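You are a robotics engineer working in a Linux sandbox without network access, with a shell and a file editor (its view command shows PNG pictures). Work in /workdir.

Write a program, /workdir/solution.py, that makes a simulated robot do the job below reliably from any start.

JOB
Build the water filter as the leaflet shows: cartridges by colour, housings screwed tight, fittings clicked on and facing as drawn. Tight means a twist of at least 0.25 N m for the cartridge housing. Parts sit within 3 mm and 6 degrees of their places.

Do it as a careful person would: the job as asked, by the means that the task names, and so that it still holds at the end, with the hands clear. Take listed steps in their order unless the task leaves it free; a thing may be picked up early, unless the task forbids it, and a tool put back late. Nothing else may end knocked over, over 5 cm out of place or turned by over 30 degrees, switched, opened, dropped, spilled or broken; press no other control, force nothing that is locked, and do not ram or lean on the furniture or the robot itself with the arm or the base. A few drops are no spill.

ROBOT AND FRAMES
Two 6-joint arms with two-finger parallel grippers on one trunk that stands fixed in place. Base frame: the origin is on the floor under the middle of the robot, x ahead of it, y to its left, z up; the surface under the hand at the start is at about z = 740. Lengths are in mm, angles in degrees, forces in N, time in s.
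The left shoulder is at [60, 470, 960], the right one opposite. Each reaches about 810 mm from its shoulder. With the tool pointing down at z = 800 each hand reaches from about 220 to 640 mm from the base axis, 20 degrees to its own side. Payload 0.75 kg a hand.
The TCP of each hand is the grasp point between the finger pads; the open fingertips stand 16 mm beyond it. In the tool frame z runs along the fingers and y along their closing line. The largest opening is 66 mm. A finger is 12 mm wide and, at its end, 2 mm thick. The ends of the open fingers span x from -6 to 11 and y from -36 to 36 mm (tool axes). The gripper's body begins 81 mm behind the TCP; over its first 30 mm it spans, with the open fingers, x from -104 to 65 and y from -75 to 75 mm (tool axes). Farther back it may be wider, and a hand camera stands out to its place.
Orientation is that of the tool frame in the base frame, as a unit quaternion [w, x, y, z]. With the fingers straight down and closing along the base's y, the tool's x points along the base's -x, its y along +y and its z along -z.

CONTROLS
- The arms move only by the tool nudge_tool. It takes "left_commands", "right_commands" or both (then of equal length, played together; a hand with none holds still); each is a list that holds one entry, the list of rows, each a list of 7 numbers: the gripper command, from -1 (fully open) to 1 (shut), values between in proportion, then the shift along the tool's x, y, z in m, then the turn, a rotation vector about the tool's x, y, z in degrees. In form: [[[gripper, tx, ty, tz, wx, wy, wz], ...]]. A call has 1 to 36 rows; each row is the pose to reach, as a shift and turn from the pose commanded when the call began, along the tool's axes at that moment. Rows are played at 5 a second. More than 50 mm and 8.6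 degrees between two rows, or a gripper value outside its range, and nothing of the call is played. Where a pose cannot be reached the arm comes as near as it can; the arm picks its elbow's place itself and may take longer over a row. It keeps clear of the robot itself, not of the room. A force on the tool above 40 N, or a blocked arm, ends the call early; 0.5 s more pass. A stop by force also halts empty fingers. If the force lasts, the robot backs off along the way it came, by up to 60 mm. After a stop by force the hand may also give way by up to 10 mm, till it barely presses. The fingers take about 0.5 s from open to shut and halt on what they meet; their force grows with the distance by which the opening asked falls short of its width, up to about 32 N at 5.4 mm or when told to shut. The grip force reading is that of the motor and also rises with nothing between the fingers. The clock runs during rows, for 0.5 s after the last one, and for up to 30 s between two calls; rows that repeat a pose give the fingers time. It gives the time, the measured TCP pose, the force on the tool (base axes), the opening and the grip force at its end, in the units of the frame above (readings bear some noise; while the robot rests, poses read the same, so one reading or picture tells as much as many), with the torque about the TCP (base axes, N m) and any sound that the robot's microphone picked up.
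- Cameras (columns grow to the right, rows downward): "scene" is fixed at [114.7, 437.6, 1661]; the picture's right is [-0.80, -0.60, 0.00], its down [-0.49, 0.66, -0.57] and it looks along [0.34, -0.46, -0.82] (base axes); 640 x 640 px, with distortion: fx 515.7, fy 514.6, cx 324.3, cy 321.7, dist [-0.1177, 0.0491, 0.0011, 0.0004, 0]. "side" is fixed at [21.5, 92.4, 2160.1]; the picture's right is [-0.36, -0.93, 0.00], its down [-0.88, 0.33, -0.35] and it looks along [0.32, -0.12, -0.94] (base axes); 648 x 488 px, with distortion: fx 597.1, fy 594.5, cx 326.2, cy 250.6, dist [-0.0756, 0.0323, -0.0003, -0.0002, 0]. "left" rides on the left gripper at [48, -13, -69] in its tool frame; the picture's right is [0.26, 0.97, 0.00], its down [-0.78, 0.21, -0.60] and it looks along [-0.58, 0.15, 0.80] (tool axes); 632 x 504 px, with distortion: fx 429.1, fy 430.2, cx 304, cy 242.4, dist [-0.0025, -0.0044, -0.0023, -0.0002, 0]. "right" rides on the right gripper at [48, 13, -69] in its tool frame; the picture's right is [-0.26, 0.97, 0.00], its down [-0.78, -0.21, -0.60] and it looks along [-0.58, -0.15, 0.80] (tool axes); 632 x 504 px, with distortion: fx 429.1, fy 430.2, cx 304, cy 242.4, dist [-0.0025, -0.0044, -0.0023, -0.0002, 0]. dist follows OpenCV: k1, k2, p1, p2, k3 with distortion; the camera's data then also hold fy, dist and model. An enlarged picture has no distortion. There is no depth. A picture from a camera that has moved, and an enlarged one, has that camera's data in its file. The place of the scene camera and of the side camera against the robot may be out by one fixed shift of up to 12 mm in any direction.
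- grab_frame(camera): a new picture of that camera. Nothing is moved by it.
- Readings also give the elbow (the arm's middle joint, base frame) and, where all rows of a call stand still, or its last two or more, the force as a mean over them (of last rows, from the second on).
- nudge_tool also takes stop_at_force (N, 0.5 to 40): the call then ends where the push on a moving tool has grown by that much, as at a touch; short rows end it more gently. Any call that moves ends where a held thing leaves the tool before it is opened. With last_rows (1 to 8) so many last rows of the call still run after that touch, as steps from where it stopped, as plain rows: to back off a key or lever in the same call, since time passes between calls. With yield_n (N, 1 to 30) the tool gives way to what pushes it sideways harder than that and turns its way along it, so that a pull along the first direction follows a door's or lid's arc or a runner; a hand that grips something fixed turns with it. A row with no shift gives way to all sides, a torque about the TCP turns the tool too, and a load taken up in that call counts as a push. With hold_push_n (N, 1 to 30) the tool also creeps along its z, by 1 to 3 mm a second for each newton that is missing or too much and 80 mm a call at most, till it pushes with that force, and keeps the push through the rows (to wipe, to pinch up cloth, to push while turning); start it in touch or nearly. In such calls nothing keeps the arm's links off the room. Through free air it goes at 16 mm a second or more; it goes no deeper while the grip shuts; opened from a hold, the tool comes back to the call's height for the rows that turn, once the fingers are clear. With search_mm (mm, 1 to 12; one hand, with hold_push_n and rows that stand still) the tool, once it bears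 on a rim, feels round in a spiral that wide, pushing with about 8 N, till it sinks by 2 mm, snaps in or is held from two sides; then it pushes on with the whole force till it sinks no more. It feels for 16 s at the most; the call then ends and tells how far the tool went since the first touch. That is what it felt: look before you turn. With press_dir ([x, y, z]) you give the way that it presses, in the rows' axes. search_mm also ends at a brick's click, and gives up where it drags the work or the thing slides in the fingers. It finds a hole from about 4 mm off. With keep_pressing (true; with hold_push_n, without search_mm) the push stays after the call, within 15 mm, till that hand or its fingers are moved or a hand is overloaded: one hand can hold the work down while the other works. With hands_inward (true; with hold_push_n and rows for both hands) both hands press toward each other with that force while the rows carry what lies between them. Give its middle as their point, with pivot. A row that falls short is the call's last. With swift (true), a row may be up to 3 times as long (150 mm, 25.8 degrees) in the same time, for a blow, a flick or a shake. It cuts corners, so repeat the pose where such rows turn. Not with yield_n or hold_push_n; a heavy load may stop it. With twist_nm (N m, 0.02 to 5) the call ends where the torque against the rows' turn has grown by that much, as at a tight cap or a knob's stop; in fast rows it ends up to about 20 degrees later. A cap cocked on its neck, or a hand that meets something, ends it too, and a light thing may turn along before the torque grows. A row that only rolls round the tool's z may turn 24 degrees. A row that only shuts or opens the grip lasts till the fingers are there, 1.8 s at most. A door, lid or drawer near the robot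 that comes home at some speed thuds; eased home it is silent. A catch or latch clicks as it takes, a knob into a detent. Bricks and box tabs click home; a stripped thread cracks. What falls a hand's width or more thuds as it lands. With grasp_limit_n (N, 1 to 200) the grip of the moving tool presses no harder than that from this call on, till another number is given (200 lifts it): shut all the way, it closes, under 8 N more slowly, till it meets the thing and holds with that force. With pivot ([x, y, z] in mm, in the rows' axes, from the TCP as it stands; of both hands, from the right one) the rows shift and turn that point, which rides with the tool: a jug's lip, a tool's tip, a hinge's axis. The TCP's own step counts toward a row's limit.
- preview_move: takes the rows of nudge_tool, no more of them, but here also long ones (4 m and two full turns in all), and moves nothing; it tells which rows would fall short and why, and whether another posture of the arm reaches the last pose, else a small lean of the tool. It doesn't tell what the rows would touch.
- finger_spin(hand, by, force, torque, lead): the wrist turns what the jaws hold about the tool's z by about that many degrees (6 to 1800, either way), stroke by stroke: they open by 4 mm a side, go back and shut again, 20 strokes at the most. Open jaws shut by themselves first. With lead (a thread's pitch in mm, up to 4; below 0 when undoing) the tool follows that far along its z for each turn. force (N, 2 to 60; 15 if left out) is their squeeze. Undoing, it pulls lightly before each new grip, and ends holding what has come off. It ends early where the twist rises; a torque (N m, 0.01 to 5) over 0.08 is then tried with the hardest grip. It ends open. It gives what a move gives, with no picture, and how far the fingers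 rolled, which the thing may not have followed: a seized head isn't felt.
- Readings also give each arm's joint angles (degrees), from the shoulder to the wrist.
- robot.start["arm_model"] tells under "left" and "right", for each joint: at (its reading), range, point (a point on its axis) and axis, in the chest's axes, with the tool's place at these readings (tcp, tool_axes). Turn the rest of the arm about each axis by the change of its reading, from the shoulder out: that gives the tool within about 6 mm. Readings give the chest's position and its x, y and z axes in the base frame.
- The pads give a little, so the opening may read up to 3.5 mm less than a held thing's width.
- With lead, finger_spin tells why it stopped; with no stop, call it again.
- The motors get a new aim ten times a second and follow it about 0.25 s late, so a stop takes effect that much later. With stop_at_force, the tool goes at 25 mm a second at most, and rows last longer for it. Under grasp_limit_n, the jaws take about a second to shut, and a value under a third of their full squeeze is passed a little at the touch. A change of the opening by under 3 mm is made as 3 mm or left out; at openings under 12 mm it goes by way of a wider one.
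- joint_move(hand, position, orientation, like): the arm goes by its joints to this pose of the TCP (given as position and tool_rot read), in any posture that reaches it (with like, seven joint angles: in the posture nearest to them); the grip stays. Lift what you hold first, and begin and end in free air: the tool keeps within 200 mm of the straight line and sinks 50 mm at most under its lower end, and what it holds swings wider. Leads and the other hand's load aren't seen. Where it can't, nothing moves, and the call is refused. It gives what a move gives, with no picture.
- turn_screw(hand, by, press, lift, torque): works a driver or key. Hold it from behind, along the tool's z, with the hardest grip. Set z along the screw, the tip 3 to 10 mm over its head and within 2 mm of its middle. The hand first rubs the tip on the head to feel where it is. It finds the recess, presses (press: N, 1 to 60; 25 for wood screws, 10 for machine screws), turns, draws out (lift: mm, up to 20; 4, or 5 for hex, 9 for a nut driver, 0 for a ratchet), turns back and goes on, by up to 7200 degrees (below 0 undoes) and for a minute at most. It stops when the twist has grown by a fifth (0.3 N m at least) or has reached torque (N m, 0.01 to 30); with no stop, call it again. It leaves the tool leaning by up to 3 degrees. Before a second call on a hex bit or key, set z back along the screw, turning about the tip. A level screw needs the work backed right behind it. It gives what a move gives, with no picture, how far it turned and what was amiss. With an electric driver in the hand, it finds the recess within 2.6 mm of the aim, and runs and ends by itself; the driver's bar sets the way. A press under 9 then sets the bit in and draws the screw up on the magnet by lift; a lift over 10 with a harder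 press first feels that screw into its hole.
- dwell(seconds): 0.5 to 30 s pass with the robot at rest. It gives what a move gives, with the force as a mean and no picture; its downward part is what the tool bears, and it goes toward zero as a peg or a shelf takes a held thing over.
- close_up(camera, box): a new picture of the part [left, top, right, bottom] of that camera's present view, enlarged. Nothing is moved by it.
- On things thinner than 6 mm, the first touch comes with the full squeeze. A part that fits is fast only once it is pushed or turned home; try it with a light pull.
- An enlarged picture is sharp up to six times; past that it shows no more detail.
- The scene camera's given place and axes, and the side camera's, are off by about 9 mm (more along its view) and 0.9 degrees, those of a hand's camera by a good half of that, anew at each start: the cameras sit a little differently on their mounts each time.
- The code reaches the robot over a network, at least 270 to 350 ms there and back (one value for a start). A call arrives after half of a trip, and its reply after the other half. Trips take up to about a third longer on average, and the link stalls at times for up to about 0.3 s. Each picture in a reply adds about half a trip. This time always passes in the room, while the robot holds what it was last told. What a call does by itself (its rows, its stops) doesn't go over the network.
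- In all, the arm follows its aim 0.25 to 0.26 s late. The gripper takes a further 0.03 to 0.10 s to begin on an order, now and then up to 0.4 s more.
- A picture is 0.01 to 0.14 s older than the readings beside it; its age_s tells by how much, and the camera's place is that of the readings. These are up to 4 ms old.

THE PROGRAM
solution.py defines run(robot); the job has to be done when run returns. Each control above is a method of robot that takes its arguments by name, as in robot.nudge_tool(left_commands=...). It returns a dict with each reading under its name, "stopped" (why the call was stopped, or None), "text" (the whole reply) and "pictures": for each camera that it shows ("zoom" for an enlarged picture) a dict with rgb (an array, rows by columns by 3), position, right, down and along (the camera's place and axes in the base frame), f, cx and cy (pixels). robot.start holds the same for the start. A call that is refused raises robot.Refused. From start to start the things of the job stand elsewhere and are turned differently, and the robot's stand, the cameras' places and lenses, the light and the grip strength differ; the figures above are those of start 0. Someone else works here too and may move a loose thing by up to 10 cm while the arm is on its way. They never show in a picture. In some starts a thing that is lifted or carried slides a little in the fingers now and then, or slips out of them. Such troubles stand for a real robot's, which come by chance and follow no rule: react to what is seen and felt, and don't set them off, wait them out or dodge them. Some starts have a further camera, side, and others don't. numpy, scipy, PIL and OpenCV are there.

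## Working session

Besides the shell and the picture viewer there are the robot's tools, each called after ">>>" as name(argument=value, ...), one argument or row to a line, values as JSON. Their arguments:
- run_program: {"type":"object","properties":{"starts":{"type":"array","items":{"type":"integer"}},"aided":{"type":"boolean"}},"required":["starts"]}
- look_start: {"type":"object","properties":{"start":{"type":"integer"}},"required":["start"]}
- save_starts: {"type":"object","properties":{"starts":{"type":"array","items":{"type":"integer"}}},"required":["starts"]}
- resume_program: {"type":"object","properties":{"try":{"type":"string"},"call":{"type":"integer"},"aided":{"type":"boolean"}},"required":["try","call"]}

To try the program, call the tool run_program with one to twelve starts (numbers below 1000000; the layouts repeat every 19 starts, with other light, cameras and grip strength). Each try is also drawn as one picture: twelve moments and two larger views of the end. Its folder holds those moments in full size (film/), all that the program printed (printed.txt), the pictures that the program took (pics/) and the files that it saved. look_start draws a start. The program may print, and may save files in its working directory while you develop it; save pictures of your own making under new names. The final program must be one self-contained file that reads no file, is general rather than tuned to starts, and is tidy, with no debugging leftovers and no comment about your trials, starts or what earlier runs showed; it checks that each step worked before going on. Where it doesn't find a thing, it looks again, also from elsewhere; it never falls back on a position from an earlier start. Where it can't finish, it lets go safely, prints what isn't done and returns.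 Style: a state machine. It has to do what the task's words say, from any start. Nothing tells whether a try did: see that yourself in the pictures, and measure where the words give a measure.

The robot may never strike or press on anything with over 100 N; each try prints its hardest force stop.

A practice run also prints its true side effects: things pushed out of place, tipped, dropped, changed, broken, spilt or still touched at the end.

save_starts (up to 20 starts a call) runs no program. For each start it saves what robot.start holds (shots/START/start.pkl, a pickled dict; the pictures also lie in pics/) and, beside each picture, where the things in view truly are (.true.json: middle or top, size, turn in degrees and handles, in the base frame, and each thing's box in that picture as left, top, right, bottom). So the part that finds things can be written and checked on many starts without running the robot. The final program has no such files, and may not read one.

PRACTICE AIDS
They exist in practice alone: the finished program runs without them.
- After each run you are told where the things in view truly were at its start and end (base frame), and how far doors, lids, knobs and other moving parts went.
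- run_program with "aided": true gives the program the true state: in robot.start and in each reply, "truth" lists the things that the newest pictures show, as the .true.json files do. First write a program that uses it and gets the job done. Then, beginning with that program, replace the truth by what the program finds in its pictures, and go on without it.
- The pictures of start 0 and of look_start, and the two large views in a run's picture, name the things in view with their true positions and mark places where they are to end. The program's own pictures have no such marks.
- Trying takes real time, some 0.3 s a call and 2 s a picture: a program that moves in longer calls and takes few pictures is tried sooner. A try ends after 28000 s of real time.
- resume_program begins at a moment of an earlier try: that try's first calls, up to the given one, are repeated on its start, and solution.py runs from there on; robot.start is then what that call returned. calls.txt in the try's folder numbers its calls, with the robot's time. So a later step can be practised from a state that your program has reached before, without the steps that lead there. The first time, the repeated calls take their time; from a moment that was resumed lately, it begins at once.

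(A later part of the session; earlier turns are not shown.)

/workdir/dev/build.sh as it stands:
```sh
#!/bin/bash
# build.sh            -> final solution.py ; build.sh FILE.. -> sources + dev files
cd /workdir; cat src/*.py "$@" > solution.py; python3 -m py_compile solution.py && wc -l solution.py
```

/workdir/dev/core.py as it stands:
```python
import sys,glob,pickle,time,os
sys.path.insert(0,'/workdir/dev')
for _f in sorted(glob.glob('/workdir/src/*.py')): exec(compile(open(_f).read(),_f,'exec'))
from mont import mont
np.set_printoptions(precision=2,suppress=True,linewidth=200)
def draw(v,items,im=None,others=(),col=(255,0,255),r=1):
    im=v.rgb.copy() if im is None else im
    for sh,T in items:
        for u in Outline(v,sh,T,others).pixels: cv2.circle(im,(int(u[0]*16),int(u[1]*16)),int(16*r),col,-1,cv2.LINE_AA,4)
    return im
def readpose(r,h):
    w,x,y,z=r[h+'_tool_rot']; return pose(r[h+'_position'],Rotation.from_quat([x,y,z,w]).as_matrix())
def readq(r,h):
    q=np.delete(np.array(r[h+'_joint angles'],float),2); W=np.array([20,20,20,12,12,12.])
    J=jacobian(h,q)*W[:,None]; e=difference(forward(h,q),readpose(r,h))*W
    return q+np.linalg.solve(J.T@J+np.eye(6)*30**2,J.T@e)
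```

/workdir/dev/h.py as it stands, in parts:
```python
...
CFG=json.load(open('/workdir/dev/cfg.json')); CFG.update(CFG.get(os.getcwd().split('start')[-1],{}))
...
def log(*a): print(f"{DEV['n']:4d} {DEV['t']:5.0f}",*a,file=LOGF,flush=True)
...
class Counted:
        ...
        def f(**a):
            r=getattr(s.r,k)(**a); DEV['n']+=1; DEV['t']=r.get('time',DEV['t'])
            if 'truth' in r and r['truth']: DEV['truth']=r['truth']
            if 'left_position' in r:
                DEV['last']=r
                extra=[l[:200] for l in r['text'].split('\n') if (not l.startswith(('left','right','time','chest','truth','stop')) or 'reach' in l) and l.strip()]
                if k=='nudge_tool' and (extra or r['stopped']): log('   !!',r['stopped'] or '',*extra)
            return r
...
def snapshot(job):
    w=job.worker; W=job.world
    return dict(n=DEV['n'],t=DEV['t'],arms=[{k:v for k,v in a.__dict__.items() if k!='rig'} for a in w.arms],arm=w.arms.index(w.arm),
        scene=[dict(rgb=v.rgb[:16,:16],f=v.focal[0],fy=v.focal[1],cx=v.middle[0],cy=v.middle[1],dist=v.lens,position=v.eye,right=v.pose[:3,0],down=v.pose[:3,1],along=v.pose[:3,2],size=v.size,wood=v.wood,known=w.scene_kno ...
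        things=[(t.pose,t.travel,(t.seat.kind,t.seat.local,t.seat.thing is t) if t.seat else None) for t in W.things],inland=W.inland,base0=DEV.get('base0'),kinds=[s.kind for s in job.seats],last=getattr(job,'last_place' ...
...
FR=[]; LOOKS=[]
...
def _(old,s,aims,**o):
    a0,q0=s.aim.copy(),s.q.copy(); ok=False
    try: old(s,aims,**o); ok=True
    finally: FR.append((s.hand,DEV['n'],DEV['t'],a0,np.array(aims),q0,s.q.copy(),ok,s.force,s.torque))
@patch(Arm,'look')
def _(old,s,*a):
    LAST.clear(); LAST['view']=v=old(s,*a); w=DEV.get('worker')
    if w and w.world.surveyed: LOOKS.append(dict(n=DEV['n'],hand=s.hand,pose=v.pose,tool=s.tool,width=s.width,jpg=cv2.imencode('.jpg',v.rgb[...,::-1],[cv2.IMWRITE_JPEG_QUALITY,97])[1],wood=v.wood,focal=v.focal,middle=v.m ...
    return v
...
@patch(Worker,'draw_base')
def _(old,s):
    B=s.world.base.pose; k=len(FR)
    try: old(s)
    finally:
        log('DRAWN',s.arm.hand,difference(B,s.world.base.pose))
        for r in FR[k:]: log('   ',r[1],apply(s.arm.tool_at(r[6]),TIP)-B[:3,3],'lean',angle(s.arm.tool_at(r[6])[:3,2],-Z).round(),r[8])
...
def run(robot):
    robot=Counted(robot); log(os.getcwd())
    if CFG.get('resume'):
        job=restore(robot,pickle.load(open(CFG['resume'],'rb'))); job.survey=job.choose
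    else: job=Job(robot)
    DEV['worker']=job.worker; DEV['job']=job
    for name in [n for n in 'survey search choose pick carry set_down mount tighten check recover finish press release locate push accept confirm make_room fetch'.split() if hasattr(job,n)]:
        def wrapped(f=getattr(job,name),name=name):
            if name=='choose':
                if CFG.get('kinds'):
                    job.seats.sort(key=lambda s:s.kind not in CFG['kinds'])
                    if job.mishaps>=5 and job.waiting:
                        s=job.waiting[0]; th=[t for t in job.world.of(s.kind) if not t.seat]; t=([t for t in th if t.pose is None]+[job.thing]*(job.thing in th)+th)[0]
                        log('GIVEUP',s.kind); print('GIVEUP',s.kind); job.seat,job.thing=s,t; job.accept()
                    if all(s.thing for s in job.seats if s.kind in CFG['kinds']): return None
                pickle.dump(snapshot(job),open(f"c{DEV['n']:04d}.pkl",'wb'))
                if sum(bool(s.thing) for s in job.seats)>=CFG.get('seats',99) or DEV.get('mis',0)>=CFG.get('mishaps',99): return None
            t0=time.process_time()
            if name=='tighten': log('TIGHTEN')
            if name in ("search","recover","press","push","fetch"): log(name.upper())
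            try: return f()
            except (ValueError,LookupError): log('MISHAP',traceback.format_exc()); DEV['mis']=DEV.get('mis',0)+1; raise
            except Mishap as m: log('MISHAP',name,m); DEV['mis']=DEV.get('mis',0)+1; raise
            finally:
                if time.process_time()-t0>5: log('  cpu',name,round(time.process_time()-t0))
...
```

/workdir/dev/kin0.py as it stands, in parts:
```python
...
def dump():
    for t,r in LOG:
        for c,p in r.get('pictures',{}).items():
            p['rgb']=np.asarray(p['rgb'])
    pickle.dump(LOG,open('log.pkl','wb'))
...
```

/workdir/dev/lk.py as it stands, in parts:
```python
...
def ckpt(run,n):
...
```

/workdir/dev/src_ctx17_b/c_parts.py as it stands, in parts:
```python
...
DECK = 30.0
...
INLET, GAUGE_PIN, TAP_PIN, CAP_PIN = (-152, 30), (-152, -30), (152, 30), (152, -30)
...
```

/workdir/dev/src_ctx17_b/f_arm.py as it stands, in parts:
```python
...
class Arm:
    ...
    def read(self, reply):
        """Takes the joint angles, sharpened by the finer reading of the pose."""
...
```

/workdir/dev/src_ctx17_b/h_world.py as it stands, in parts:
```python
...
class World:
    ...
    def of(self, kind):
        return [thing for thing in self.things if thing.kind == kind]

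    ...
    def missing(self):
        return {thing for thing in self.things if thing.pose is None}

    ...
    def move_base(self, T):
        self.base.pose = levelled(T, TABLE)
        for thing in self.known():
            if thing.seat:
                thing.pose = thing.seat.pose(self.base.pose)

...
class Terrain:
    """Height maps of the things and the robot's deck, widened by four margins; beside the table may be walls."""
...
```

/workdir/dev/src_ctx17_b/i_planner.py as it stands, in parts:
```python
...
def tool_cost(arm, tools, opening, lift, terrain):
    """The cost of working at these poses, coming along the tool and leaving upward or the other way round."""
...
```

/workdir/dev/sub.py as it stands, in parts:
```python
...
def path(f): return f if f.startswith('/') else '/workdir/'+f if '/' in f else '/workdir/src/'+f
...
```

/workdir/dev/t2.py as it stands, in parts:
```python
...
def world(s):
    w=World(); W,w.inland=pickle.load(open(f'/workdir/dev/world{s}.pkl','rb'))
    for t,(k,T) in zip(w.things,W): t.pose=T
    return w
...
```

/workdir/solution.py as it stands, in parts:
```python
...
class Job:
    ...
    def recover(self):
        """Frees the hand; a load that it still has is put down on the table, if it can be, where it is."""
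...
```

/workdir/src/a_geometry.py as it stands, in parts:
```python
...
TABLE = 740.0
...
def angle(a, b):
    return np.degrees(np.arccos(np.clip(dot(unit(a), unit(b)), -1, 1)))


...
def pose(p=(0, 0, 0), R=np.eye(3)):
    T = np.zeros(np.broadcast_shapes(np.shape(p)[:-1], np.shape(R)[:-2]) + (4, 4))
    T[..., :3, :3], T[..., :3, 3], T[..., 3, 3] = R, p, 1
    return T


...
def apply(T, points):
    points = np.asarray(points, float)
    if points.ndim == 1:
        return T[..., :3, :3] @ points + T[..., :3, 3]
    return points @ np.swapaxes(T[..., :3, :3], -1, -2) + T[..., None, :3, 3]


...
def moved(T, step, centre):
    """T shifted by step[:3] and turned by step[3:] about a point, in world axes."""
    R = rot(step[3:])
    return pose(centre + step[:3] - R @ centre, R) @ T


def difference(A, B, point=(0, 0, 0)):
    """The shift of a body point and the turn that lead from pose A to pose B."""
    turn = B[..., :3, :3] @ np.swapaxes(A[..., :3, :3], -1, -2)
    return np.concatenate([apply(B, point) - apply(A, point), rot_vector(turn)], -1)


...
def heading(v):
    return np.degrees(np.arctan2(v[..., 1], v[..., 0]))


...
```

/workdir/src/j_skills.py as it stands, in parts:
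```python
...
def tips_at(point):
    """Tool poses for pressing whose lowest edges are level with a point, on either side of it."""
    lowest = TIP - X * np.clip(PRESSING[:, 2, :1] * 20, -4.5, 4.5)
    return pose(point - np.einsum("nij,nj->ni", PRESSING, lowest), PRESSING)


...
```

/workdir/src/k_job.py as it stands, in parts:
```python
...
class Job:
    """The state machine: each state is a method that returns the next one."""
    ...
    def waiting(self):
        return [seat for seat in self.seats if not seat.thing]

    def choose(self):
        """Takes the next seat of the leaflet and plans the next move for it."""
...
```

```bash
cd /workdir; python - <<'E'
p='/workdir/dev/h.py'; s=open(p).read()
s=s.replace('''def _(old,s):
    B=s.world.base.pose; k=len(FR)
    try: old(s)''','''def _(old,s,*a):
    B=s.world.base.pose; k=len(FR)
    try: old(s,*a)''')
s=s.replace("make_room fetch'.split()","make_room fetch open_up'.split()").replace('"push","fetch")','"push","fetch","open_up")')
s=s.replace('''                pickle.dump(snapshot(job),open(f"c{DEV['n']:04d}.pkl",'wb'))
''','''                pickle.dump(snapshot(job),open(f"c{DEV['n']:04d}.pkl",'wb'))
                log('  base',job.world.base.pose[:2,3],round(heading(job.world.base.pose[:3,0]),1))
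                if job.waiting and job.waiting[0].kind in CFG.get('open',[]) and job.pulls<CFG.get('pulls',3) and not job.world.missing(): job.seat=job.waiting[0]; return job.open_up
''')
open(p,'w').write(s)
p='/workdir/src/a_geometry.py'; s=open(p).read(); print(s[:1100])
E
cat > dev/t85.py <<'E'
from lk import *
import re,sys,time
for run in ('063_start134','063_start135','063_start136','063_start137','063_start138','063_start139','063_start140','063_start141'):
  L=open(f'/workdir/runs/{run}/log.txt').read().split('\n')
  cs=sorted(int(f[-8:-4]) for f in glob.glob(f'/workdir/runs/{run}/c0*.pkl')+glob.glob(f'/workdir/runs/{run}/c1*.pkl'))
  done=set(); out=[]
  for n in cs:
    arms,W,seats=ckpt(run,n); A=list(arms.values()); w=[s for s in seats if not s.thing]
    if not w or w[0].kind in done or w[0].kind not in ('plug','strainer','collar','faucet'): continue
    done.add(w[0].kind); ter=Terrain(W); r=[]
    for end in ((INLET,GAUGE_PIN),(TAP_PIN,CAP_PIN)):
        tools=np.concatenate([tips_at(p) for p in apply(W.base.pose,[(*pl,DECK+4) for pl in end])])
        c=np.array([tool_cost(a,tools,48,28,ter) for a in A]); h,i=np.unravel_index(c.argmin(),c.shape)
        r.append(f"{c.min():.1f}/{angle(tools[i,:3,2],-Z):.0f}")
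    out.append(f"{w[0].kind} {r}")
  print(run,W.base.pose[:2,3].round(),round(heading(W.base.pose[:3,0])),*out)
E
cd dev; time python t85.py
```

```text
"""Builds the water filter of the leaflet with two arms.

Every thing of the kit has a model of edges, colours and solids. The hands' cameras find the base, the
errors of the arms' readings from it, and then the parts. For each seat of the leaflet a planner picks
arm and hold, with stopovers on the table where a part has to be stood up or passed to the other arm.
The state machine (class Job) goes

    survey -> choose -> pick -> carry -> mount -> release -> check or tighten -> accept -> choose ...

and by way of search, fetch, set_down, push, press, confirm, locate and recover where that is needed.

Lengths are in mm and angles in degrees. A pose is a 4 x 4 matrix.
"""
import re
from contextlib import suppress
from functools import lru_cache
from itertools import product

import cv2
import numpy as np
from scipy.optimize import least_squares
from scipy.spatial import ConvexHull
from scipy.spatial.transform import Rotation

TABLE = 740.0
X, Y, Z = np.eye(3)
HANDS = ("left", "right")


# ---------------------------------------------------------------- geometry

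def norm(v):
    return
063_start134 [ 467. -119.] -88 plug ['0.0/10', '0.0/0'] strainer ['0.2/20', '0.2/20'] collar ['0.6/20', '0.2/20'] faucet ['0.6/20', '0.4/10']
063_start135 [535.   2.] -90 plug ['0.0/0', '0.0/0'] strainer ['0.2/20', '0.2/20'] collar ['0.4/10', '0.2/20'] faucet ['0.4/10', '0.4/10']
063_start136 [547.  53.] -90 plug ['0.0/0', '0.1/10'] strainer ['0.2/20', '0.2/20'] collar ['0.4/10', '0.2/20'] faucet ['0.4/10', '0.5/10']
063_start137 [ 488. -198.] -90 plug ['0.2/20', '0.0/0'] strainer ['0.4/30', '0.2/20'] collar ['0.8/30', '0.2/20'] faucet ['0.8/30', '0.4/10']
063_start138 [ 577. -169.] 90 plug ['0.0/0', '0.6/40'] strainer ['0.2/20', '0.7/40'] collar ['0.8/30', '0.7/40'] faucet ['0.9/20', '1.0/40']
063_start139 [ 472. -100.] -89 plug ['0.0/10', '0.0/0'] strainer ['0.2/20', '0.2/20'] collar ['0.6/20', '0.2/20'] faucet ['0.6/20', '0.4/10']
063_start140 [ 489. -196.] -90 plug ['0.2/20', '0.0/0'] strainer ['0.4/30', '0.2/20'] collar ['0.8/30', '0.2/20'] faucet ['0.8/30', '0.4/10']
063_start141 [487.  -5.] -91 plug ['0.0/0', '0.0/0'] strainer ['0.2/20', '0.2/20'] collar ['0.6/20', '0.2/20'] faucet ['0.6/20', '0.4/10']
real	0m3.452s
user	0m3.278s
sys	0m0.188s
```

```bash
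cd /workdir; echo '{"mishaps":12,"138":{"open":["strainer"],"pulls":4},"135":{"open":["collar"],"pulls":4},"136":{"open":["faucet"],"pulls":3}}' > dev/cfg.json; dev/build.sh dev/h.py; python -c "import ast;ast.parse(open('solution.py').read())"
```

```text
2970 solution.py
```

>>> run_program(
  starts=[142,138,135,136],
)

```text
start 142: the program ran to its end; ended at 3108 s after 1272 calls; force stops 0; side effects: none; picture: runs/065_start142/film.png
truly, at the start (base frame, mm): water filter base middle [517.0, -49.0, 770.0], turned -91.0 degrees; housing seal middle [636.0, 367.0, 766.0], turned -104.0 degrees; sediment cartridge middle [333.0, 172.0, 782.0], turned -174.0 degrees; cartridge plug middle [387.0, 141.0, 750.0], turned -124.0 degrees; housing seal middle [619.0, 301.0, 766.0], turned -104.0 degrees; carbon cartridge middle [320.0, -19.0, 782.0], turned -68.0 degrees; cartridge plug middle [613.0, 79.0, 750.0], turned 140.0 degrees; housing seal middle [603.0, 235.0, 766.0], turned -104.0 degrees; resin cartridge middle [449.0, 176.0, 782.0], turned 42.0 degrees; cartridge plug middle [309.0, 77.0, 750.0], turned -149.0 degrees; inlet strainer middle [347.0, 249.0, 751.0], turned -30.0 degrees; chrome collar middle [380.0, -505.0, 744.0], turned 165.0 degrees; chrome collar middle [515.0, -287.0, 744.0], turned -109.0 degrees; cartridge housing middle [641.0, -205.0, 796.0], turned -94.0 degrees; cartridge housing middle [749.0, -331.0, 768.0], turned -50.0 degrees; cartridge housing middle [398.0, -189.0, 796.0], turned -75.0 degrees
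truly, at the end (base frame, mm): water filter base middle [513.0, -49.0, 770.0], turned -91.0 degrees; housing seal middle [512.0, -133.0, 772.0], turned 169.0 degrees; sediment cartridge middle [515.0, 35.0, 827.0], turned 85.0 degrees; cartridge plug middle [514.0, -49.0, 870.0], turned -105.0 degrees; housing seal middle [515.0, 35.0, 772.0], turned -78.0 degrees; carbon cartridge middle [513.0, -49.0, 827.0], turned 31.0 degrees; cartridge plug middle [511.0, -133.0, 870.0], turned -110.0 degrees; housing seal middle [513.0, -49.0, 772.0], turned -82.0 degrees; resin cartridge middle [511.0, -133.0, 827.0], turned -180.0 degrees; cartridge plug middle [515.0, 34.0, 870.0], turned -100.0 degrees; chrome collar middle [540.0, -202.0, 774.0], turned -155.0 degrees; chrome collar middle [480.0, -201.0, 774.0], turned -62.0 degrees; cartridge housing middle [513.0, -49.0, 831.0], turned -52.0 degrees; cartridge housing middle [512.0, -133.0, 831.0], turned -95.0 degrees; cartridge housing middle [515.0, 35.0, 831.0], turned -23.0 degrees; inlet elbow middle [546.0, 110.0, 792.0], turned -91.0 degrees
Setback: the hand is held up.
Setback: the plug is not where it was.
A housing is tight with 0.47 N m.
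A housing is tight with 0.53 N m.
A housing is tight with 0.61 N m.
The elbow has clicked on, 0.0 degrees off its line.
The gauge has clicked on, 1.3 degrees off its line.
The faucet has clicked on, 0.8 degrees off its line.
The water filter is built.
seated 19 of 19 calls 1272

start 138: the program ran to its end; ended at 3780 s after 1514 calls; force stops 0; side effects: none; picture: runs/065_start138/film.png
truly, at the start (base frame, mm): water filter base middle [583.0, -162.0, 770.0], turned 90.0 degrees; housing seal middle [593.0, 283.0, 766.0], turned -75.0 degrees; sediment cartridge middle [320.0, 103.0, 782.0], turned 86.0 degrees; cartridge plug middle [316.0, 166.0, 750.0], turned 147.0 degrees; housing seal middle [611.0, 218.0, 766.0], turned -75.0 degrees; carbon cartridge middle [423.0, 27.0, 782.0], turned -97.0 degrees; cartridge plug middle [414.0, 210.0, 750.0], turned 96.0 degrees; housing seal middle [628.0, 152.0, 766.0], turned -75.0 degrees; resin cartridge middle [302.0, 232.0, 782.0], turned 177.0 degrees; cartridge plug middle [488.0, -103.0, 750.0], turned 169.0 degrees; inlet strainer middle [426.0, -97.0, 751.0], turned -122.0 degrees; chrome collar middle [478.0, -261.0, 744.0], turned 57.0 degrees; chrome collar middle [361.0, -176.0, 744.0], turned -149.0 degrees; cartridge housing middle [691.0, -410.0, 796.0], turned -88.0 degrees; cartridge housing middle [662.0, -534.0, 768.0], turned -150.0 degrees; cartridge housing middle [596.0, -430.0, 796.0], turned -87.0 degrees
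truly, at the end (base frame, mm): water filter base middle [472.0, -182.0, 770.0], turned 84.0 degrees; housing seal middle [481.0, -99.0, 772.0], turned -22.0 degrees; sediment cartridge middle [464.0, -266.0, 827.0], turned 92.0 degrees; cartridge plug middle [473.0, -183.0, 870.0], turned 121.0 degrees; housing seal middle [472.0, -183.0, 772.0], turned -27.0 degrees; carbon cartridge middle [473.0, -183.0, 827.0], turned -120.0 degrees; cartridge plug middle [464.0, -266.0, 870.0], turned -9.0 degrees; housing seal middle [464.0, -266.0, 772.0], turned -143.0 degrees; resin cartridge middle [481.0, -99.0, 827.0], turned -64.0 degrees; cartridge plug middle [481.0, -100.0, 870.0], turned -129.0 degrees; inlet strainer middle [426.0, -330.0, 783.0], turned 11.0 degrees; chrome collar middle [459.0, -28.0, 774.0], turned 41.0 degrees; chrome collar middle [519.0, -35.0, 774.0], turned -165.0 degrees; cartridge housing middle [472.0, -182.0, 831.0], turned -135.0 degrees; cartridge housing middle [463.0, -266.0, 831.0], turned -107.0 degrees; cartridge housing middle [481.0, -99.0, 831.0], turned -30.0 degrees
Setback: the carbon has slid in the fingers.
A housing is tight with 0.40 N m.
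A housing is tight with 0.45 N m.
Setback: the housing does not go on.
Setback: stopped in row 8 (right hand): the arm was blocked; the commanded pose is now the measured one.
Setback: stopped in row 11 (right hand): the arm was blocked; the commanded pose is now the measured one.
Setback: stopped in row 10 (right hand): the arm was blocked; the commanded pose is now the measured one.
A housing is tight with 0.72 N m.
The gauge has clicked on, 0.5 degrees off its line.
The elbow has clicked on, 1.4 degrees off its line.
Setback: there is no way to move the collar.
The faucet has clicked on, 1.1 degrees off its line.
The water filter is built.
seated 19 of 19 calls 1514

start 135: the program ran to its end; ended at 3030 s after 1312 calls; force stops 0; side effects: none; picture: runs/065_start135/film.png
truly, at the start (base frame, mm): water filter base middle [540.0, 0.0, 770.0], turned -90.0 degrees; housing seal middle [589.0, 420.0, 766.0], turned -70.0 degrees; sediment cartridge middle [448.0, 234.0, 782.0], turned 110.0 degrees; cartridge plug middle [350.0, 323.0, 750.0], turned 119.0 degrees; housing seal middle [612.0, 356.0, 766.0], turned -70.0 degrees; carbon cartridge middle [336.0, 159.0, 782.0], turned 112.0 degrees; cartridge plug middle [420.0, 436.0, 750.0], turned 4.0 degrees; housing seal middle [635.0, 292.0, 766.0], turned -70.0 degrees; resin cartridge middle [330.0, 401.0, 782.0], turned 150.0 degrees; cartridge plug middle [387.0, 104.0, 750.0], turned 102.0 degrees; inlet strainer middle [415.0, 306.0, 751.0], turned -17.0 degrees; chrome collar middle [323.0, -59.0, 744.0], turned -80.0 degrees; chrome collar middle [415.0, -89.0, 744.0], turned 157.0 degrees; cartridge housing middle [603.0, -257.0, 768.0], turned 78.0 degrees; cartridge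 housing middle [653.0, -423.0, 768.0], turned -179.0 degrees; cartridge housing middle [501.0, -232.0, 768.0], turned -11.0 degrees
truly, at the end (base frame, mm): water filter base middle [449.0, -2.0, 770.0], turned -89.0 degrees; housing seal middle [450.0, -87.0, 772.0], turned -79.0 degrees; sediment cartridge middle [449.0, 82.0, 827.0], turned 88.0 degrees; cartridge plug middle [449.0, -2.0, 870.0], turned -160.0 degrees; housing seal middle [449.0, -3.0, 772.0], turned -81.0 degrees; carbon cartridge middle [449.0, -2.0, 827.0], turned 33.0 degrees; cartridge plug middle [449.0, 82.0, 870.0], turned -159.0 degrees; housing seal middle [448.0, 81.0, 772.0], turned -109.0 degrees; resin cartridge middle [450.0, -86.0, 827.0], turned -73.0 degrees; cartridge plug middle [450.0, -85.0, 870.0], turned 106.0 degrees; inlet strainer middle [478.0, 150.0, 783.0], turned 94.0 degrees; chrome collar middle [480.0, -154.0, 774.0], turned -44.0 degrees; chrome collar middle [421.0, -154.0, 774.0], turned -176.0 degrees; cartridge housing middle [448.0, 82.0, 831.0], turned 91.0 degrees; cartridge housing middle [449.0, -2.0, 831.0], turned 171.0 degrees; cartridge housing middle [450.0, -86.0, 831.0], turned -140.0 degrees
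A housing is tight with 0.56 N m.
A housing is tight with 0.91 N m.
A housing is tight with 0.74 N m.
The elbow has clicked on, 1.2 degrees off its line.
The gauge has clicked on, 0.7 degrees off its line.
Setback: there is no way to move the collar.
The faucet has clicked on, 0.4 degrees off its line.
The water filter is built.
seated 19 of 19 calls 1312

start 136: the program ran to its end; ended at 3123 s after 1302 calls; force stops 0; side effects: none; picture: runs/065_start136/film.png
truly, at the start (base frame, mm): water filter base middle [540.0, 50.0, 770.0], turned -90.0 degrees; housing seal middle [564.0, 426.0, 766.0], turned -92.0 degrees; sediment cartridge middle [386.0, 279.0, 782.0], turned -96.0 degrees; cartridge plug middle [633.0, 529.0, 750.0], turned 112.0 degrees; housing seal middle [562.0, 358.0, 766.0], turned -92.0 degrees; carbon cartridge middle [380.0, 121.0, 782.0], turned -83.0 degrees; cartridge plug middle [323.0, 395.0, 750.0], turned 0.0 degrees; housing seal middle [560.0, 290.0, 766.0], turned -92.0 degrees; resin cartridge middle [423.0, 350.0, 782.0], turned -30.0 degrees; cartridge plug middle [437.0, 188.0, 750.0], turned 31.0 degrees; inlet strainer middle [417.0, 451.0, 751.0], turned -6.0 degrees; chrome collar middle [315.0, -30.0, 744.0], turned 29.0 degrees; chrome collar middle [346.0, -254.0, 744.0], turned 80.0 degrees; cartridge housing middle [671.0, -147.0, 768.0], turned -76.0 degrees; cartridge housing middle [675.0, -308.0, 768.0], turned 157.0 degrees; cartridge housing middle [520.0, -209.0, 768.0], turned -35.0 degrees
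truly, at the end (base frame, mm): water filter base middle [481.0, 46.0, 770.0], turned -96.0 degrees; housing seal middle [472.0, -38.0, 772.0], turned 126.0 degrees; sediment cartridge middle [490.0, 130.0, 827.0], turned -141.0 degrees; cartridge plug middle [482.0, 47.0, 870.0], turned -10.0 degrees; housing seal middle [491.0, 129.0, 772.0], turned -2.0 degrees; carbon cartridge middle [481.0, 46.0, 827.0], turned 155.0 degrees; cartridge plug middle [472.0, -37.0, 870.0], turned -136.0 degrees; housing seal middle [481.0, 45.0, 772.0], turned -62.0 degrees; resin cartridge middle [472.0, -38.0, 827.0], turned 83.0 degrees; cartridge plug middle [491.0, 130.0, 870.0], turned 122.0 degrees; chrome collar middle [495.0, -109.0, 774.0], turned -6.0 degrees; chrome collar middle [435.0, -102.0, 774.0], turned 104.0 degrees; cartridge housing middle [490.0, 129.0, 831.0], turned -101.0 degrees; cartridge housing middle [472.0, -38.0, 831.0], turned -173.0 degrees; cartridge housing middle [481.0, 46.0, 831.0], turned 169.0 degrees; inlet elbow middle [528.0, 202.0, 792.0], turned -96.0 degrees
Setback: the sediment has slid in the fingers.
A housing is tight with 0.47 N m.
A housing is tight with 0.92 N m.
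A housing is tight with 1.11 N m.
Setback: stopped in row 6 (left hand): the held thing left the tool; the commanded pose is now the measured one.
The elbow has clicked on, 0.8 degrees off its line.
The gauge has clicked on, 0.0 degrees off its line.
The faucet has clicked on, 0.3 degrees off its line.
Setback: there is no way to move the cap.
The water filter is built.
seated 19 of 19 calls 1302
```

```bash
cd /workdir; for s in 138 135 136; do echo == $s; grep -n -A7 "OPEN_UP" runs/065_start$s/log.txt | grep -v "pull\|^--" | grep "OPEN_UP\|DRAWN\|base\|MISHAP\|SEARCH" | cut -c1-200; awk '/OPEN_UP/{f=1} f&&/base \[|MISHAP|SEARCH/' runs/065_start$s/log.txt | cut -c1-160 | uniq -f2 | head -30; done; echo == 142; grep -n "MISHAP\|OPEN_UP\|FETCH\|TRANSFER plug" runs/065_start142/log.txt | cut -c1-200
```

```text
== 138
559: 889  2105 OPEN_UP
561- 894  2123   host base q0.99 s0.12 n1 [-0.6 -0.2  0.3  0.1  0.3  0.1]
564- 909  2149 DRAWN right [-18.2  -2.1   0.   -0.    0.    8.2]
589: 918  2174 OPEN_UP
591- 922  2185   host base q0.78 s0.18 n1 [-0.9  1.1  0.1  0.1 -0.   0.3]
594- 938  2213 DRAWN right [-20.5  -4.5   0.   -0.    0.   -8.5]
621: 948  2243 OPEN_UP
623- 953  2265   host base q0.98 s0.11 n1 [-0.8  0.2 -0.   0.   0.2  0. ]
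626- 968  2292 DRAWN right [-17.6  -2.    0.   -0.    0.    7.9]
651: 978  2318 OPEN_UP
653- 982  2332   host base q0.84 s0.18 n1 [-0.1  0.4  0.3  0.1 -0.1  0.2]
656- 995  2354 DRAWN right [-20.4  -4.6   0.   -0.    0.   -8.4]
 909  2149 SEARCH
 918  2174   base [ 533.6 -180.4] 90.9
 938  2213 SEARCH
 948  2243   base [ 512.  -182.8] 83.5
 968  2292 SEARCH
 978  2318   base [ 491.5 -184.8] 90.6
 995  2354 SEARCH
1005  2386   base [ 470.3 -187.4] 83.2
1005  2386 SEARCH
1069  2592   base [ 470.3 -187.4] 83.2
1257  3097   base [ 469.9 -189.1] 83.2
1284  3168 MISHAP choose there is no way to move the collar
1292  3190   base [ 469.9 -189.1] 83.2
1292  3190 SEARCH
1300  3215   base [ 470.6 -186.6] 83.2
1300  3215 SEARCH
1365  3407   base [ 470.6 -186.6] 83.2
== 135
543: 955  2179 OPEN_UP
545- 959  2194   host base q0.83 s0.12 n1 [-0.2 -0.4  0.4  0.1  0.1  0.1]
548- 979  2228 DRAWN left [-22.4   5.8   0.   -0.    0.    9.1]
578: 989  2259 OPEN_UP
580- 994  2275   host base q0.92 s0.22 n1 [-0.1  2.6 -0.   0.1  0.1 -0. ]
583-1011  2306 DRAWN right [-20.8  -3.7   0.   -0.    0.   -9.1]
611:1021  2332 OPEN_UP
613-1025  2344   host base q0.95 s0.26 n1 [ 1.1 -0.3  1.  -0.1  0.1 -0.3]
616-1046  2383 DRAWN right [-17.6  -3.9   0.    0.    0.   -8. ]
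649:1055  2403 OPEN_UP
651-1060  2433   host base q0.85 s0.08 n1 [-0.6 -0.9  0.5  0.1 -0.   0.1]
654-1074  2457 DRAWN left [-19.9   6.7   0.   -0.    0.    8.5]
 979  2228 SEARCH
 989  2259   base [511.8   4.7] -82.0
1011  2306 SEARCH
1021  2332   base [488.6   1.5] -89.9
1046  2383 SEARCH
1055  2403   base [468.9  -2.7] -96.8
1074  2457 SEARCH
1083  2480   base [447.1   0.2] -89.1
1156  2655 MISHAP choose there is no way to move the collar
1163  2669   base [446.    1.1] -88.7
1163  2669 SEARCH
1172  2697   base [446.    1.1] -88.7
1291  2945   base [447.1   0.9] -89.2
== 136
635:1059  2530 OPEN_UP
637-1065  2548   host base q0.84 s0.12 n1 [-0.3 -0.3  0.  -0.   0.   0.1]
640-1082  2578 DRAWN left [-19.9   5.3   0.   -0.    0.    8.1]
669:1092  2610 OPEN_UP
671-1097  2626   host base q0.89 s0.11 n1 [-0.4 -0.2  0.2 -0.2  0.3 -0. ]
674-1116  2663 DRAWN right [-18.3  -6.8   0.    0.   -0.   -7.9]
704:1126  2693 OPEN_UP
706-1130  2707   host base q0.89 s0.12 n1 [-0.5 -0.  -0.3 -0.2  0.2  0.1]
709-1149  2744 DRAWN right [-18.4  -6.3   0.   -0.    0.   -7.6]
1082  2578 SEARCH
1092  2610   base [525.1  57.2] -82.7
1116  2663 SEARCH
1126  2693   base [506.8  52.9] -89.6
1149  2744 SEARCH
1159  2771   base [488.7  50. ] -95.8
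1235  2931 MISHAP choose there is no way to move the cap
1241  2953   base [488.2  50.8] -95.2
1241  2953 SEARCH
1250  2978   base [488.8  50. ] -95.8
== 142
192: 310   760 TRANSFER plug left from [308.  75. 750.] tilt 0 at 16 lean 25 w 22.8 -> SEAT [516.  32. 860.] tilt 0 lean 25 cost 0.9
213: 332   804 TRANSFER plug left from [387. 139. 750.] tilt 0 at 16 lean 40 w 22.8 -> SEAT [515. -52. 860.] tilt 0 lean 40 cost 1.8
235: 353   842 TRANSFER plug left from [612.  75. 749.] tilt 0 at 16 lean 35 w 22.8 -> table [419. -12. 739.] tilt 0 lean 35 cost 5.8
238: 364   874 MISHAP pick the hand is held up
251: 381   918 TRANSFER plug left from [612.  75. 749.] tilt 0 at 18 lean 35 w 22.8 -> table [419. -12. 739.] tilt 0 lean 35 cost 5.5
262: 402   980 TRANSFER plug right from [420. -15. 749.] tilt 0 at 17 lean 10 w 22.8 -> SEAT [ 513. -135.  860.] tilt 0 lean 10 cost 0.1
265: 406   996 MISHAP pick the plug is not where it was
279: 481  1194 TRANSFER plug right from [401.  65. 750.] tilt 0 at 16 lean 20 w 22.8 -> SEAT [ 513. -135.  860.] tilt 0 lean 20 cost 0.8
```

```bash
cd /workdir; grep -n -B14 -A12 "does not go on" runs/065_start138/log.txt | cut -c1-230; grep -n -B3 "blocked" runs/065_start138/log.txt | cut -c1-230 | head -60
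```

```text
440- 714  1715   rel [ 0.4 -0.6  6.3 -0.2  0.3 -0.1]
441- 720  1726   bring [-1.5  0.   9.6] miss [-1.8 -0.5 -2.9 -0.2  0.3  0.1] n 6
442- 721  1728   lower 1.2 F0.0 [-0.3 -0.4  6.   0.2  0.1 -0. ] F [-8.8 -4.4 -7.9] w 49.3
443- 722  1746    !!  the right tool went since the first touch: [1.2, 0.2, -1.2]
444- 723  1747    !! stopped in row 2 (right hand): the force on the tool changed by as much as was asked; the commanded pose now lies on the row's line, as far along as the tool got
445- 723  1747   SEEK [ 7.5  1.1 -2.4]
446- 725  1749   load housing q0.71 s0.62 [ 0.4  0.2 -0.2  0.1 -0.4 -0. ] w 49.5
447- 725  1749   host base q0.95 s0.04 n1 [ 1.  -0.7 -0.1  0.  -0.   0.2]
448- 725  1749   rel [ 0.4 -0.7  5.9 -0.1  0.2 -0.2]
449- 733  1763   bring [ 0.8 -1.3  9.6] miss [-3.5  0.1 -4.  -0.1  0.4  0.3] n 8
450- 734  1764   lower 0.1 F0.0 [-0.1  0.5  5.2  0.4  0.   0.3] F [-18.5  -4.9   3.9] w 49.3
451- 736  1766   load housing q0.73 s0.63 [-0.1  0.3 -0.3  0.3 -0.2 -0. ] w 49.3
452- 736  1766   host base q1.00 s0.04 n1 [ 0.4 -1.8  0.  -0.  -0.   0.1]
453- 736  1766   rel [ 0.1 -0.6  5.5  0.1  0.3 -0.4]
454: 736  1766 MISHAP mount the housing does not go on
455- 736  1766 RECOVER
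456- 738  1770    !! stopped in row 8 (right hand): the arm was blocked; the commanded pose is now the measured one
457- 738  1770 MISHAP recover stopped in row 8 (right hand): the arm was blocked; the commanded pose is now the measured one
458- 738  1770 RECOVER
459- 740  1774    !! stopped in row 11 (right hand): the arm was blocked; the commanded pose is now the measured one
460- 740  1774 MISHAP recover stopped in row 11 (right hand): the arm was blocked; the commanded pose is now the measured one
461- 740  1774 RECOVER
462- 742  1778    !! stopped in row 10 (right hand): the arm was blocked; the commanded pose is now the measured one
463- 742  1778 MISHAP recover stopped in row 10 (right hand): the arm was blocked; the commanded pose is now the measured one
464- 742  1778 RECOVER
465- 746  1790   load housing q0.35/0.60 s0.69 [-2.1  2.7 -2.2 -0.4 -0.2 -0.1] w 50.0
466- 747  1793   bring [0. 0. 6.] miss [ 1.4  1.   0.2  0.1 -0.5 -0.1] n 1
453- 736  1766   rel [ 0.1 -0.6  5.5  0.1  0.3 -0.4]
454- 736  1766 MISHAP mount the housing does not go on
455- 736  1766 RECOVER
456: 738  1770    !! stopped in row 8 (right hand): the arm was blocked; the commanded pose is now the measured one
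457: 738  1770 MISHAP recover stopped in row 8 (right hand): the arm was blocked; the commanded pose is now the measured one
458- 738  1770 RECOVER
459: 740  1774    !! stopped in row 11 (right hand): the arm was blocked; the commanded pose is now the measured one
460: 740  1774 MISHAP recover stopped in row 11 (right hand): the arm was blocked; the commanded pose is now the measured one
461- 740  1774 RECOVER
462: 742  1778    !! stopped in row 10 (right hand): the arm was blocked; the commanded pose is now the measured one
463: 742  1778 MISHAP recover stopped in row 10 (right hand): the arm was blocked; the commanded pose is now the measured one
```

```bash
cd /workdir; nproc; uptime; for d in runs/063_* runs/064_* runs/065_*; do python - "$d" <<'E'
import sys,os,glob,time
d=sys.argv[1]; fs=[os.path.getmtime(f) for f in glob.glob(d+'/**/*',recursive=True) if os.path.isfile(f)]
print(d,time.strftime('%H:%M',time.gmtime(min(fs))),time.strftime('%H:%M',time.gmtime(max(fs))),len(fs))
E
done
cat > dev/t86.py <<'E'
from lk import *
import types
ns=[int(l.split()[0]) for l in open('/workdir/runs/060_start123/log.txt') if 'TRANSFER plug' in l]
for xy in ((611,7),(611,30),(600,0),(630,20),(590,-40),(800,0)):
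    arms,W,seats=ckpt('060_start123',ns[-1]); A=list(arms.values())
    P=[t for t in W.of('plug') if not t.seat][0]; P.pose=pose([*xy,TABLE],P.pose[:3,:3])
    job=Job.__new__(Job); job.world=W; job.seats=seats; job.sought=set(); job.mishaps=2; job.searches=job.presses=job.moves_made=job.pulls=0
    def draw(pins,opening):
        b=W.base.pose; pin=apply(b,pins)[0]; way=-X*38; lever=(b[:3,3]-pin)*[1,1,0]
        W.move_base(moved(b,np.r_[way,Z*np.degrees(np.cross(way,lever)[2]/(lever@lever+140**2))],pin))
    job.worker=types.SimpleNamespace(arms=A,rig=types.SimpleNamespace(),draw_base=draw)
    out=[]; B=W.base.pose.copy()
    for k in range(10):
        try: st=job.choose()
        except Mishap as m: out.append(str(m)); break
        out.append(st.__name__)
        if st.__name__!='open_up': break
        st()
    print(xy,out,difference(B,W.base.pose).round(),job.transfer.cost.round(1) if out[-1]=='pick' else '')
E
cd dev; time python t86.py
```

```text
2
 04:04:02 up 21:59,  0 users,  load average: 0.14, 0.24, 0.52
runs/063_start134 00:00 02:26 641
runs/063_start135 00:00 02:30 675
runs/063_start136 00:00 02:28 642
runs/063_start137 00:00 02:30 734
runs/063_start138 00:00 02:28 626
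runs/063_start139 00:00 02:28 671
runs/063_start140 00:00 02:24 628
runs/063_start141 00:00 02:24 580
runs/064_start142 00:00 03:02 924
runs/064_start143 00:00 03:07 432
runs/064_start144 00:00 03:07 440
runs/064_start145 00:00 03:08 468
runs/064_start146 00:00 03:08 466
runs/064_start147 00:00 03:11 498
runs/064_start148 00:00 03:08 462
runs/064_start149 00:00 03:05 428
runs/065_start135 00:00 03:52 681
runs/065_start136 00:00 03:52 720
runs/065_start138 00:00 04:02 906
runs/065_start142 00:00 03:52 750
(611, 7) ['open_up', 'open_up', 'open_up', 'pick'] [-54.  -1.   0.   0.  -0.   8.] 5.9
(611, 30) ['open_up', 'pick'] [-18.  -3.   0.   0.  -0.   8.] 8.2
(600, 0) ['open_up', 'open_up', 'open_up', 'pick'] [-54.  -1.   0.   0.  -0.   8.] 5.8
(630, 20) ['open_up', 'open_up', 'open_up', 'pick'] [-54.  -1.   0.   0.  -0.   8.] 6.2
(590, -40) ['open_up', 'open_up', 'pick'] [-36.   2.   0.   0.  -0.   0.] 6.1
(800, 0) ['fetch'] [ 0.  0.  0.  0. -0. -0.] 
real	1m25.866s
user	1m23.774s
sys	0m1.227s
```

```bash
cd /workdir; python - <<'E'
p='/workdir/src/a_geometry.py'; s=open(p).read()
s=s.replace("and by way of search, fetch, set_down, push, press, confirm, locate and recover where that is needed.","and, where that is needed, by way of search, make_room, open_up, fetch, set_down, push, press, confirm,\nlocate and recover.")
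open(p,'w').write(s)
E
dev/build.sh; cp solution.py dev/final_066.py; cp -r src dev/src_ctx18; python -c "
import ast,importlib.util
ast.parse(open('solution.py').read())
sp=importlib.util.spec_from_file_location('s','solution.py'); m=importlib.util.module_from_spec(sp); sp.loader.exec_module(m); print('imports ok', m.run)"; rm -rf __pycache__; diff dev/final_064.py solution.py; grep -n "open(\|pickle\|truth\|CFG\|json" solution.py; md5sum solution.py
```

```text
2714 solution.py
imports ok <function run at 0x7fbf263294e0>
10c10,11
< and by way of search, fetch, set_down, push, press, confirm, locate and recover where that is needed.
---
> and, where that is needed, by way of search, make_room, open_up, fetch, set_down, push, press, confirm,
> locate and recover.
2140,2141c2141,2143
<     def draw_base(self):
<         """Takes the base by its middle pin and pulls; the soft arm trails far behind its aim in that."""
---
>     def draw_base(self, pins, opening):
>         """Takes the base by one of these pins and pulls. The soft arm trails far behind its aim in that,
>         and the base swings round after the pin."""
2143c2145
<         start = self.hover(base, tips_at(apply(base.pose, Z * (DECK + 18))), 30, 0)
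---
>         start = self.hover(base, np.concatenate([tips_at(pin) for pin in apply(base.pose, pins)]), opening, 0)
2150,2151c2152,2156
<         self.world.move_base(shifted(base.pose, difference(start, self.arm.tool, TIP)[:3]))
<         self.let_go(30)
---
>         pin, way = apply(start, TIP), difference(start, self.arm.tool, TIP)[:3]
>         lever = (base.pose[:3, 3] - pin) * [1, 1, 0]
>         swing = np.degrees(np.cross(way, lever)[2] / (lever @ lever + 140 ** 2))
>         self.world.move_base(moved(base.pose, np.r_[way, Z * swing], pin))
>         self.let_go(opening)
2307c2312
<         self.mishaps = self.searches = self.presses = self.moves_made = 0
---
>         self.mishaps = self.searches = self.presses = self.moves_made = self.pulls = 0
2356c2361
<         self.worker.draw_base()
---
>         self.worker.draw_base([Z * (DECK + 18)], 30)
2358a2364,2372
>     def open_up(self):
>         """Draws the farther end of the base nearer, to get at a thing that has come to lie behind what is built."""
>         base = self.world.base
>         ends = [[(*place, DECK + 4) for place in end] for end in ((INLET, GAUGE_PIN), (TAP_PIN, CAP_PIN))]
>         self.pulls += 1
>         self.worker.draw_base(max(ends, key=lambda pins: apply(base.pose, pins)[:, 0].sum()), 48)
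>         self.last_place, self.searches = base.centre, 0
>         return self.search
> 
2430a2445,2446
>         if not options and self.mishaps > 1 and self.pulls < 8 and self.shut_off(things[0]):
>             return self.open_up
2444a2461,2468
> 
>     def shut_off(self, thing):
>         """Whether a thing behind the base can't be gripped unless that stands nearer."""
>         world, base, costs = self.world, self.world.base.pose, []
>         for shift in (110, 0):
>             world.move_base(shifted(base, -X * shift))
>             costs.append(pick_cost(self.worker.arms, thing, Terrain(world, *world.loose())).min())
>         return thing.centre[0] > base[0, 3] and costs[0] < costs[1] == np.inf
61260a39e41c8fab4dd61dc52c642bc4  solution.py
```

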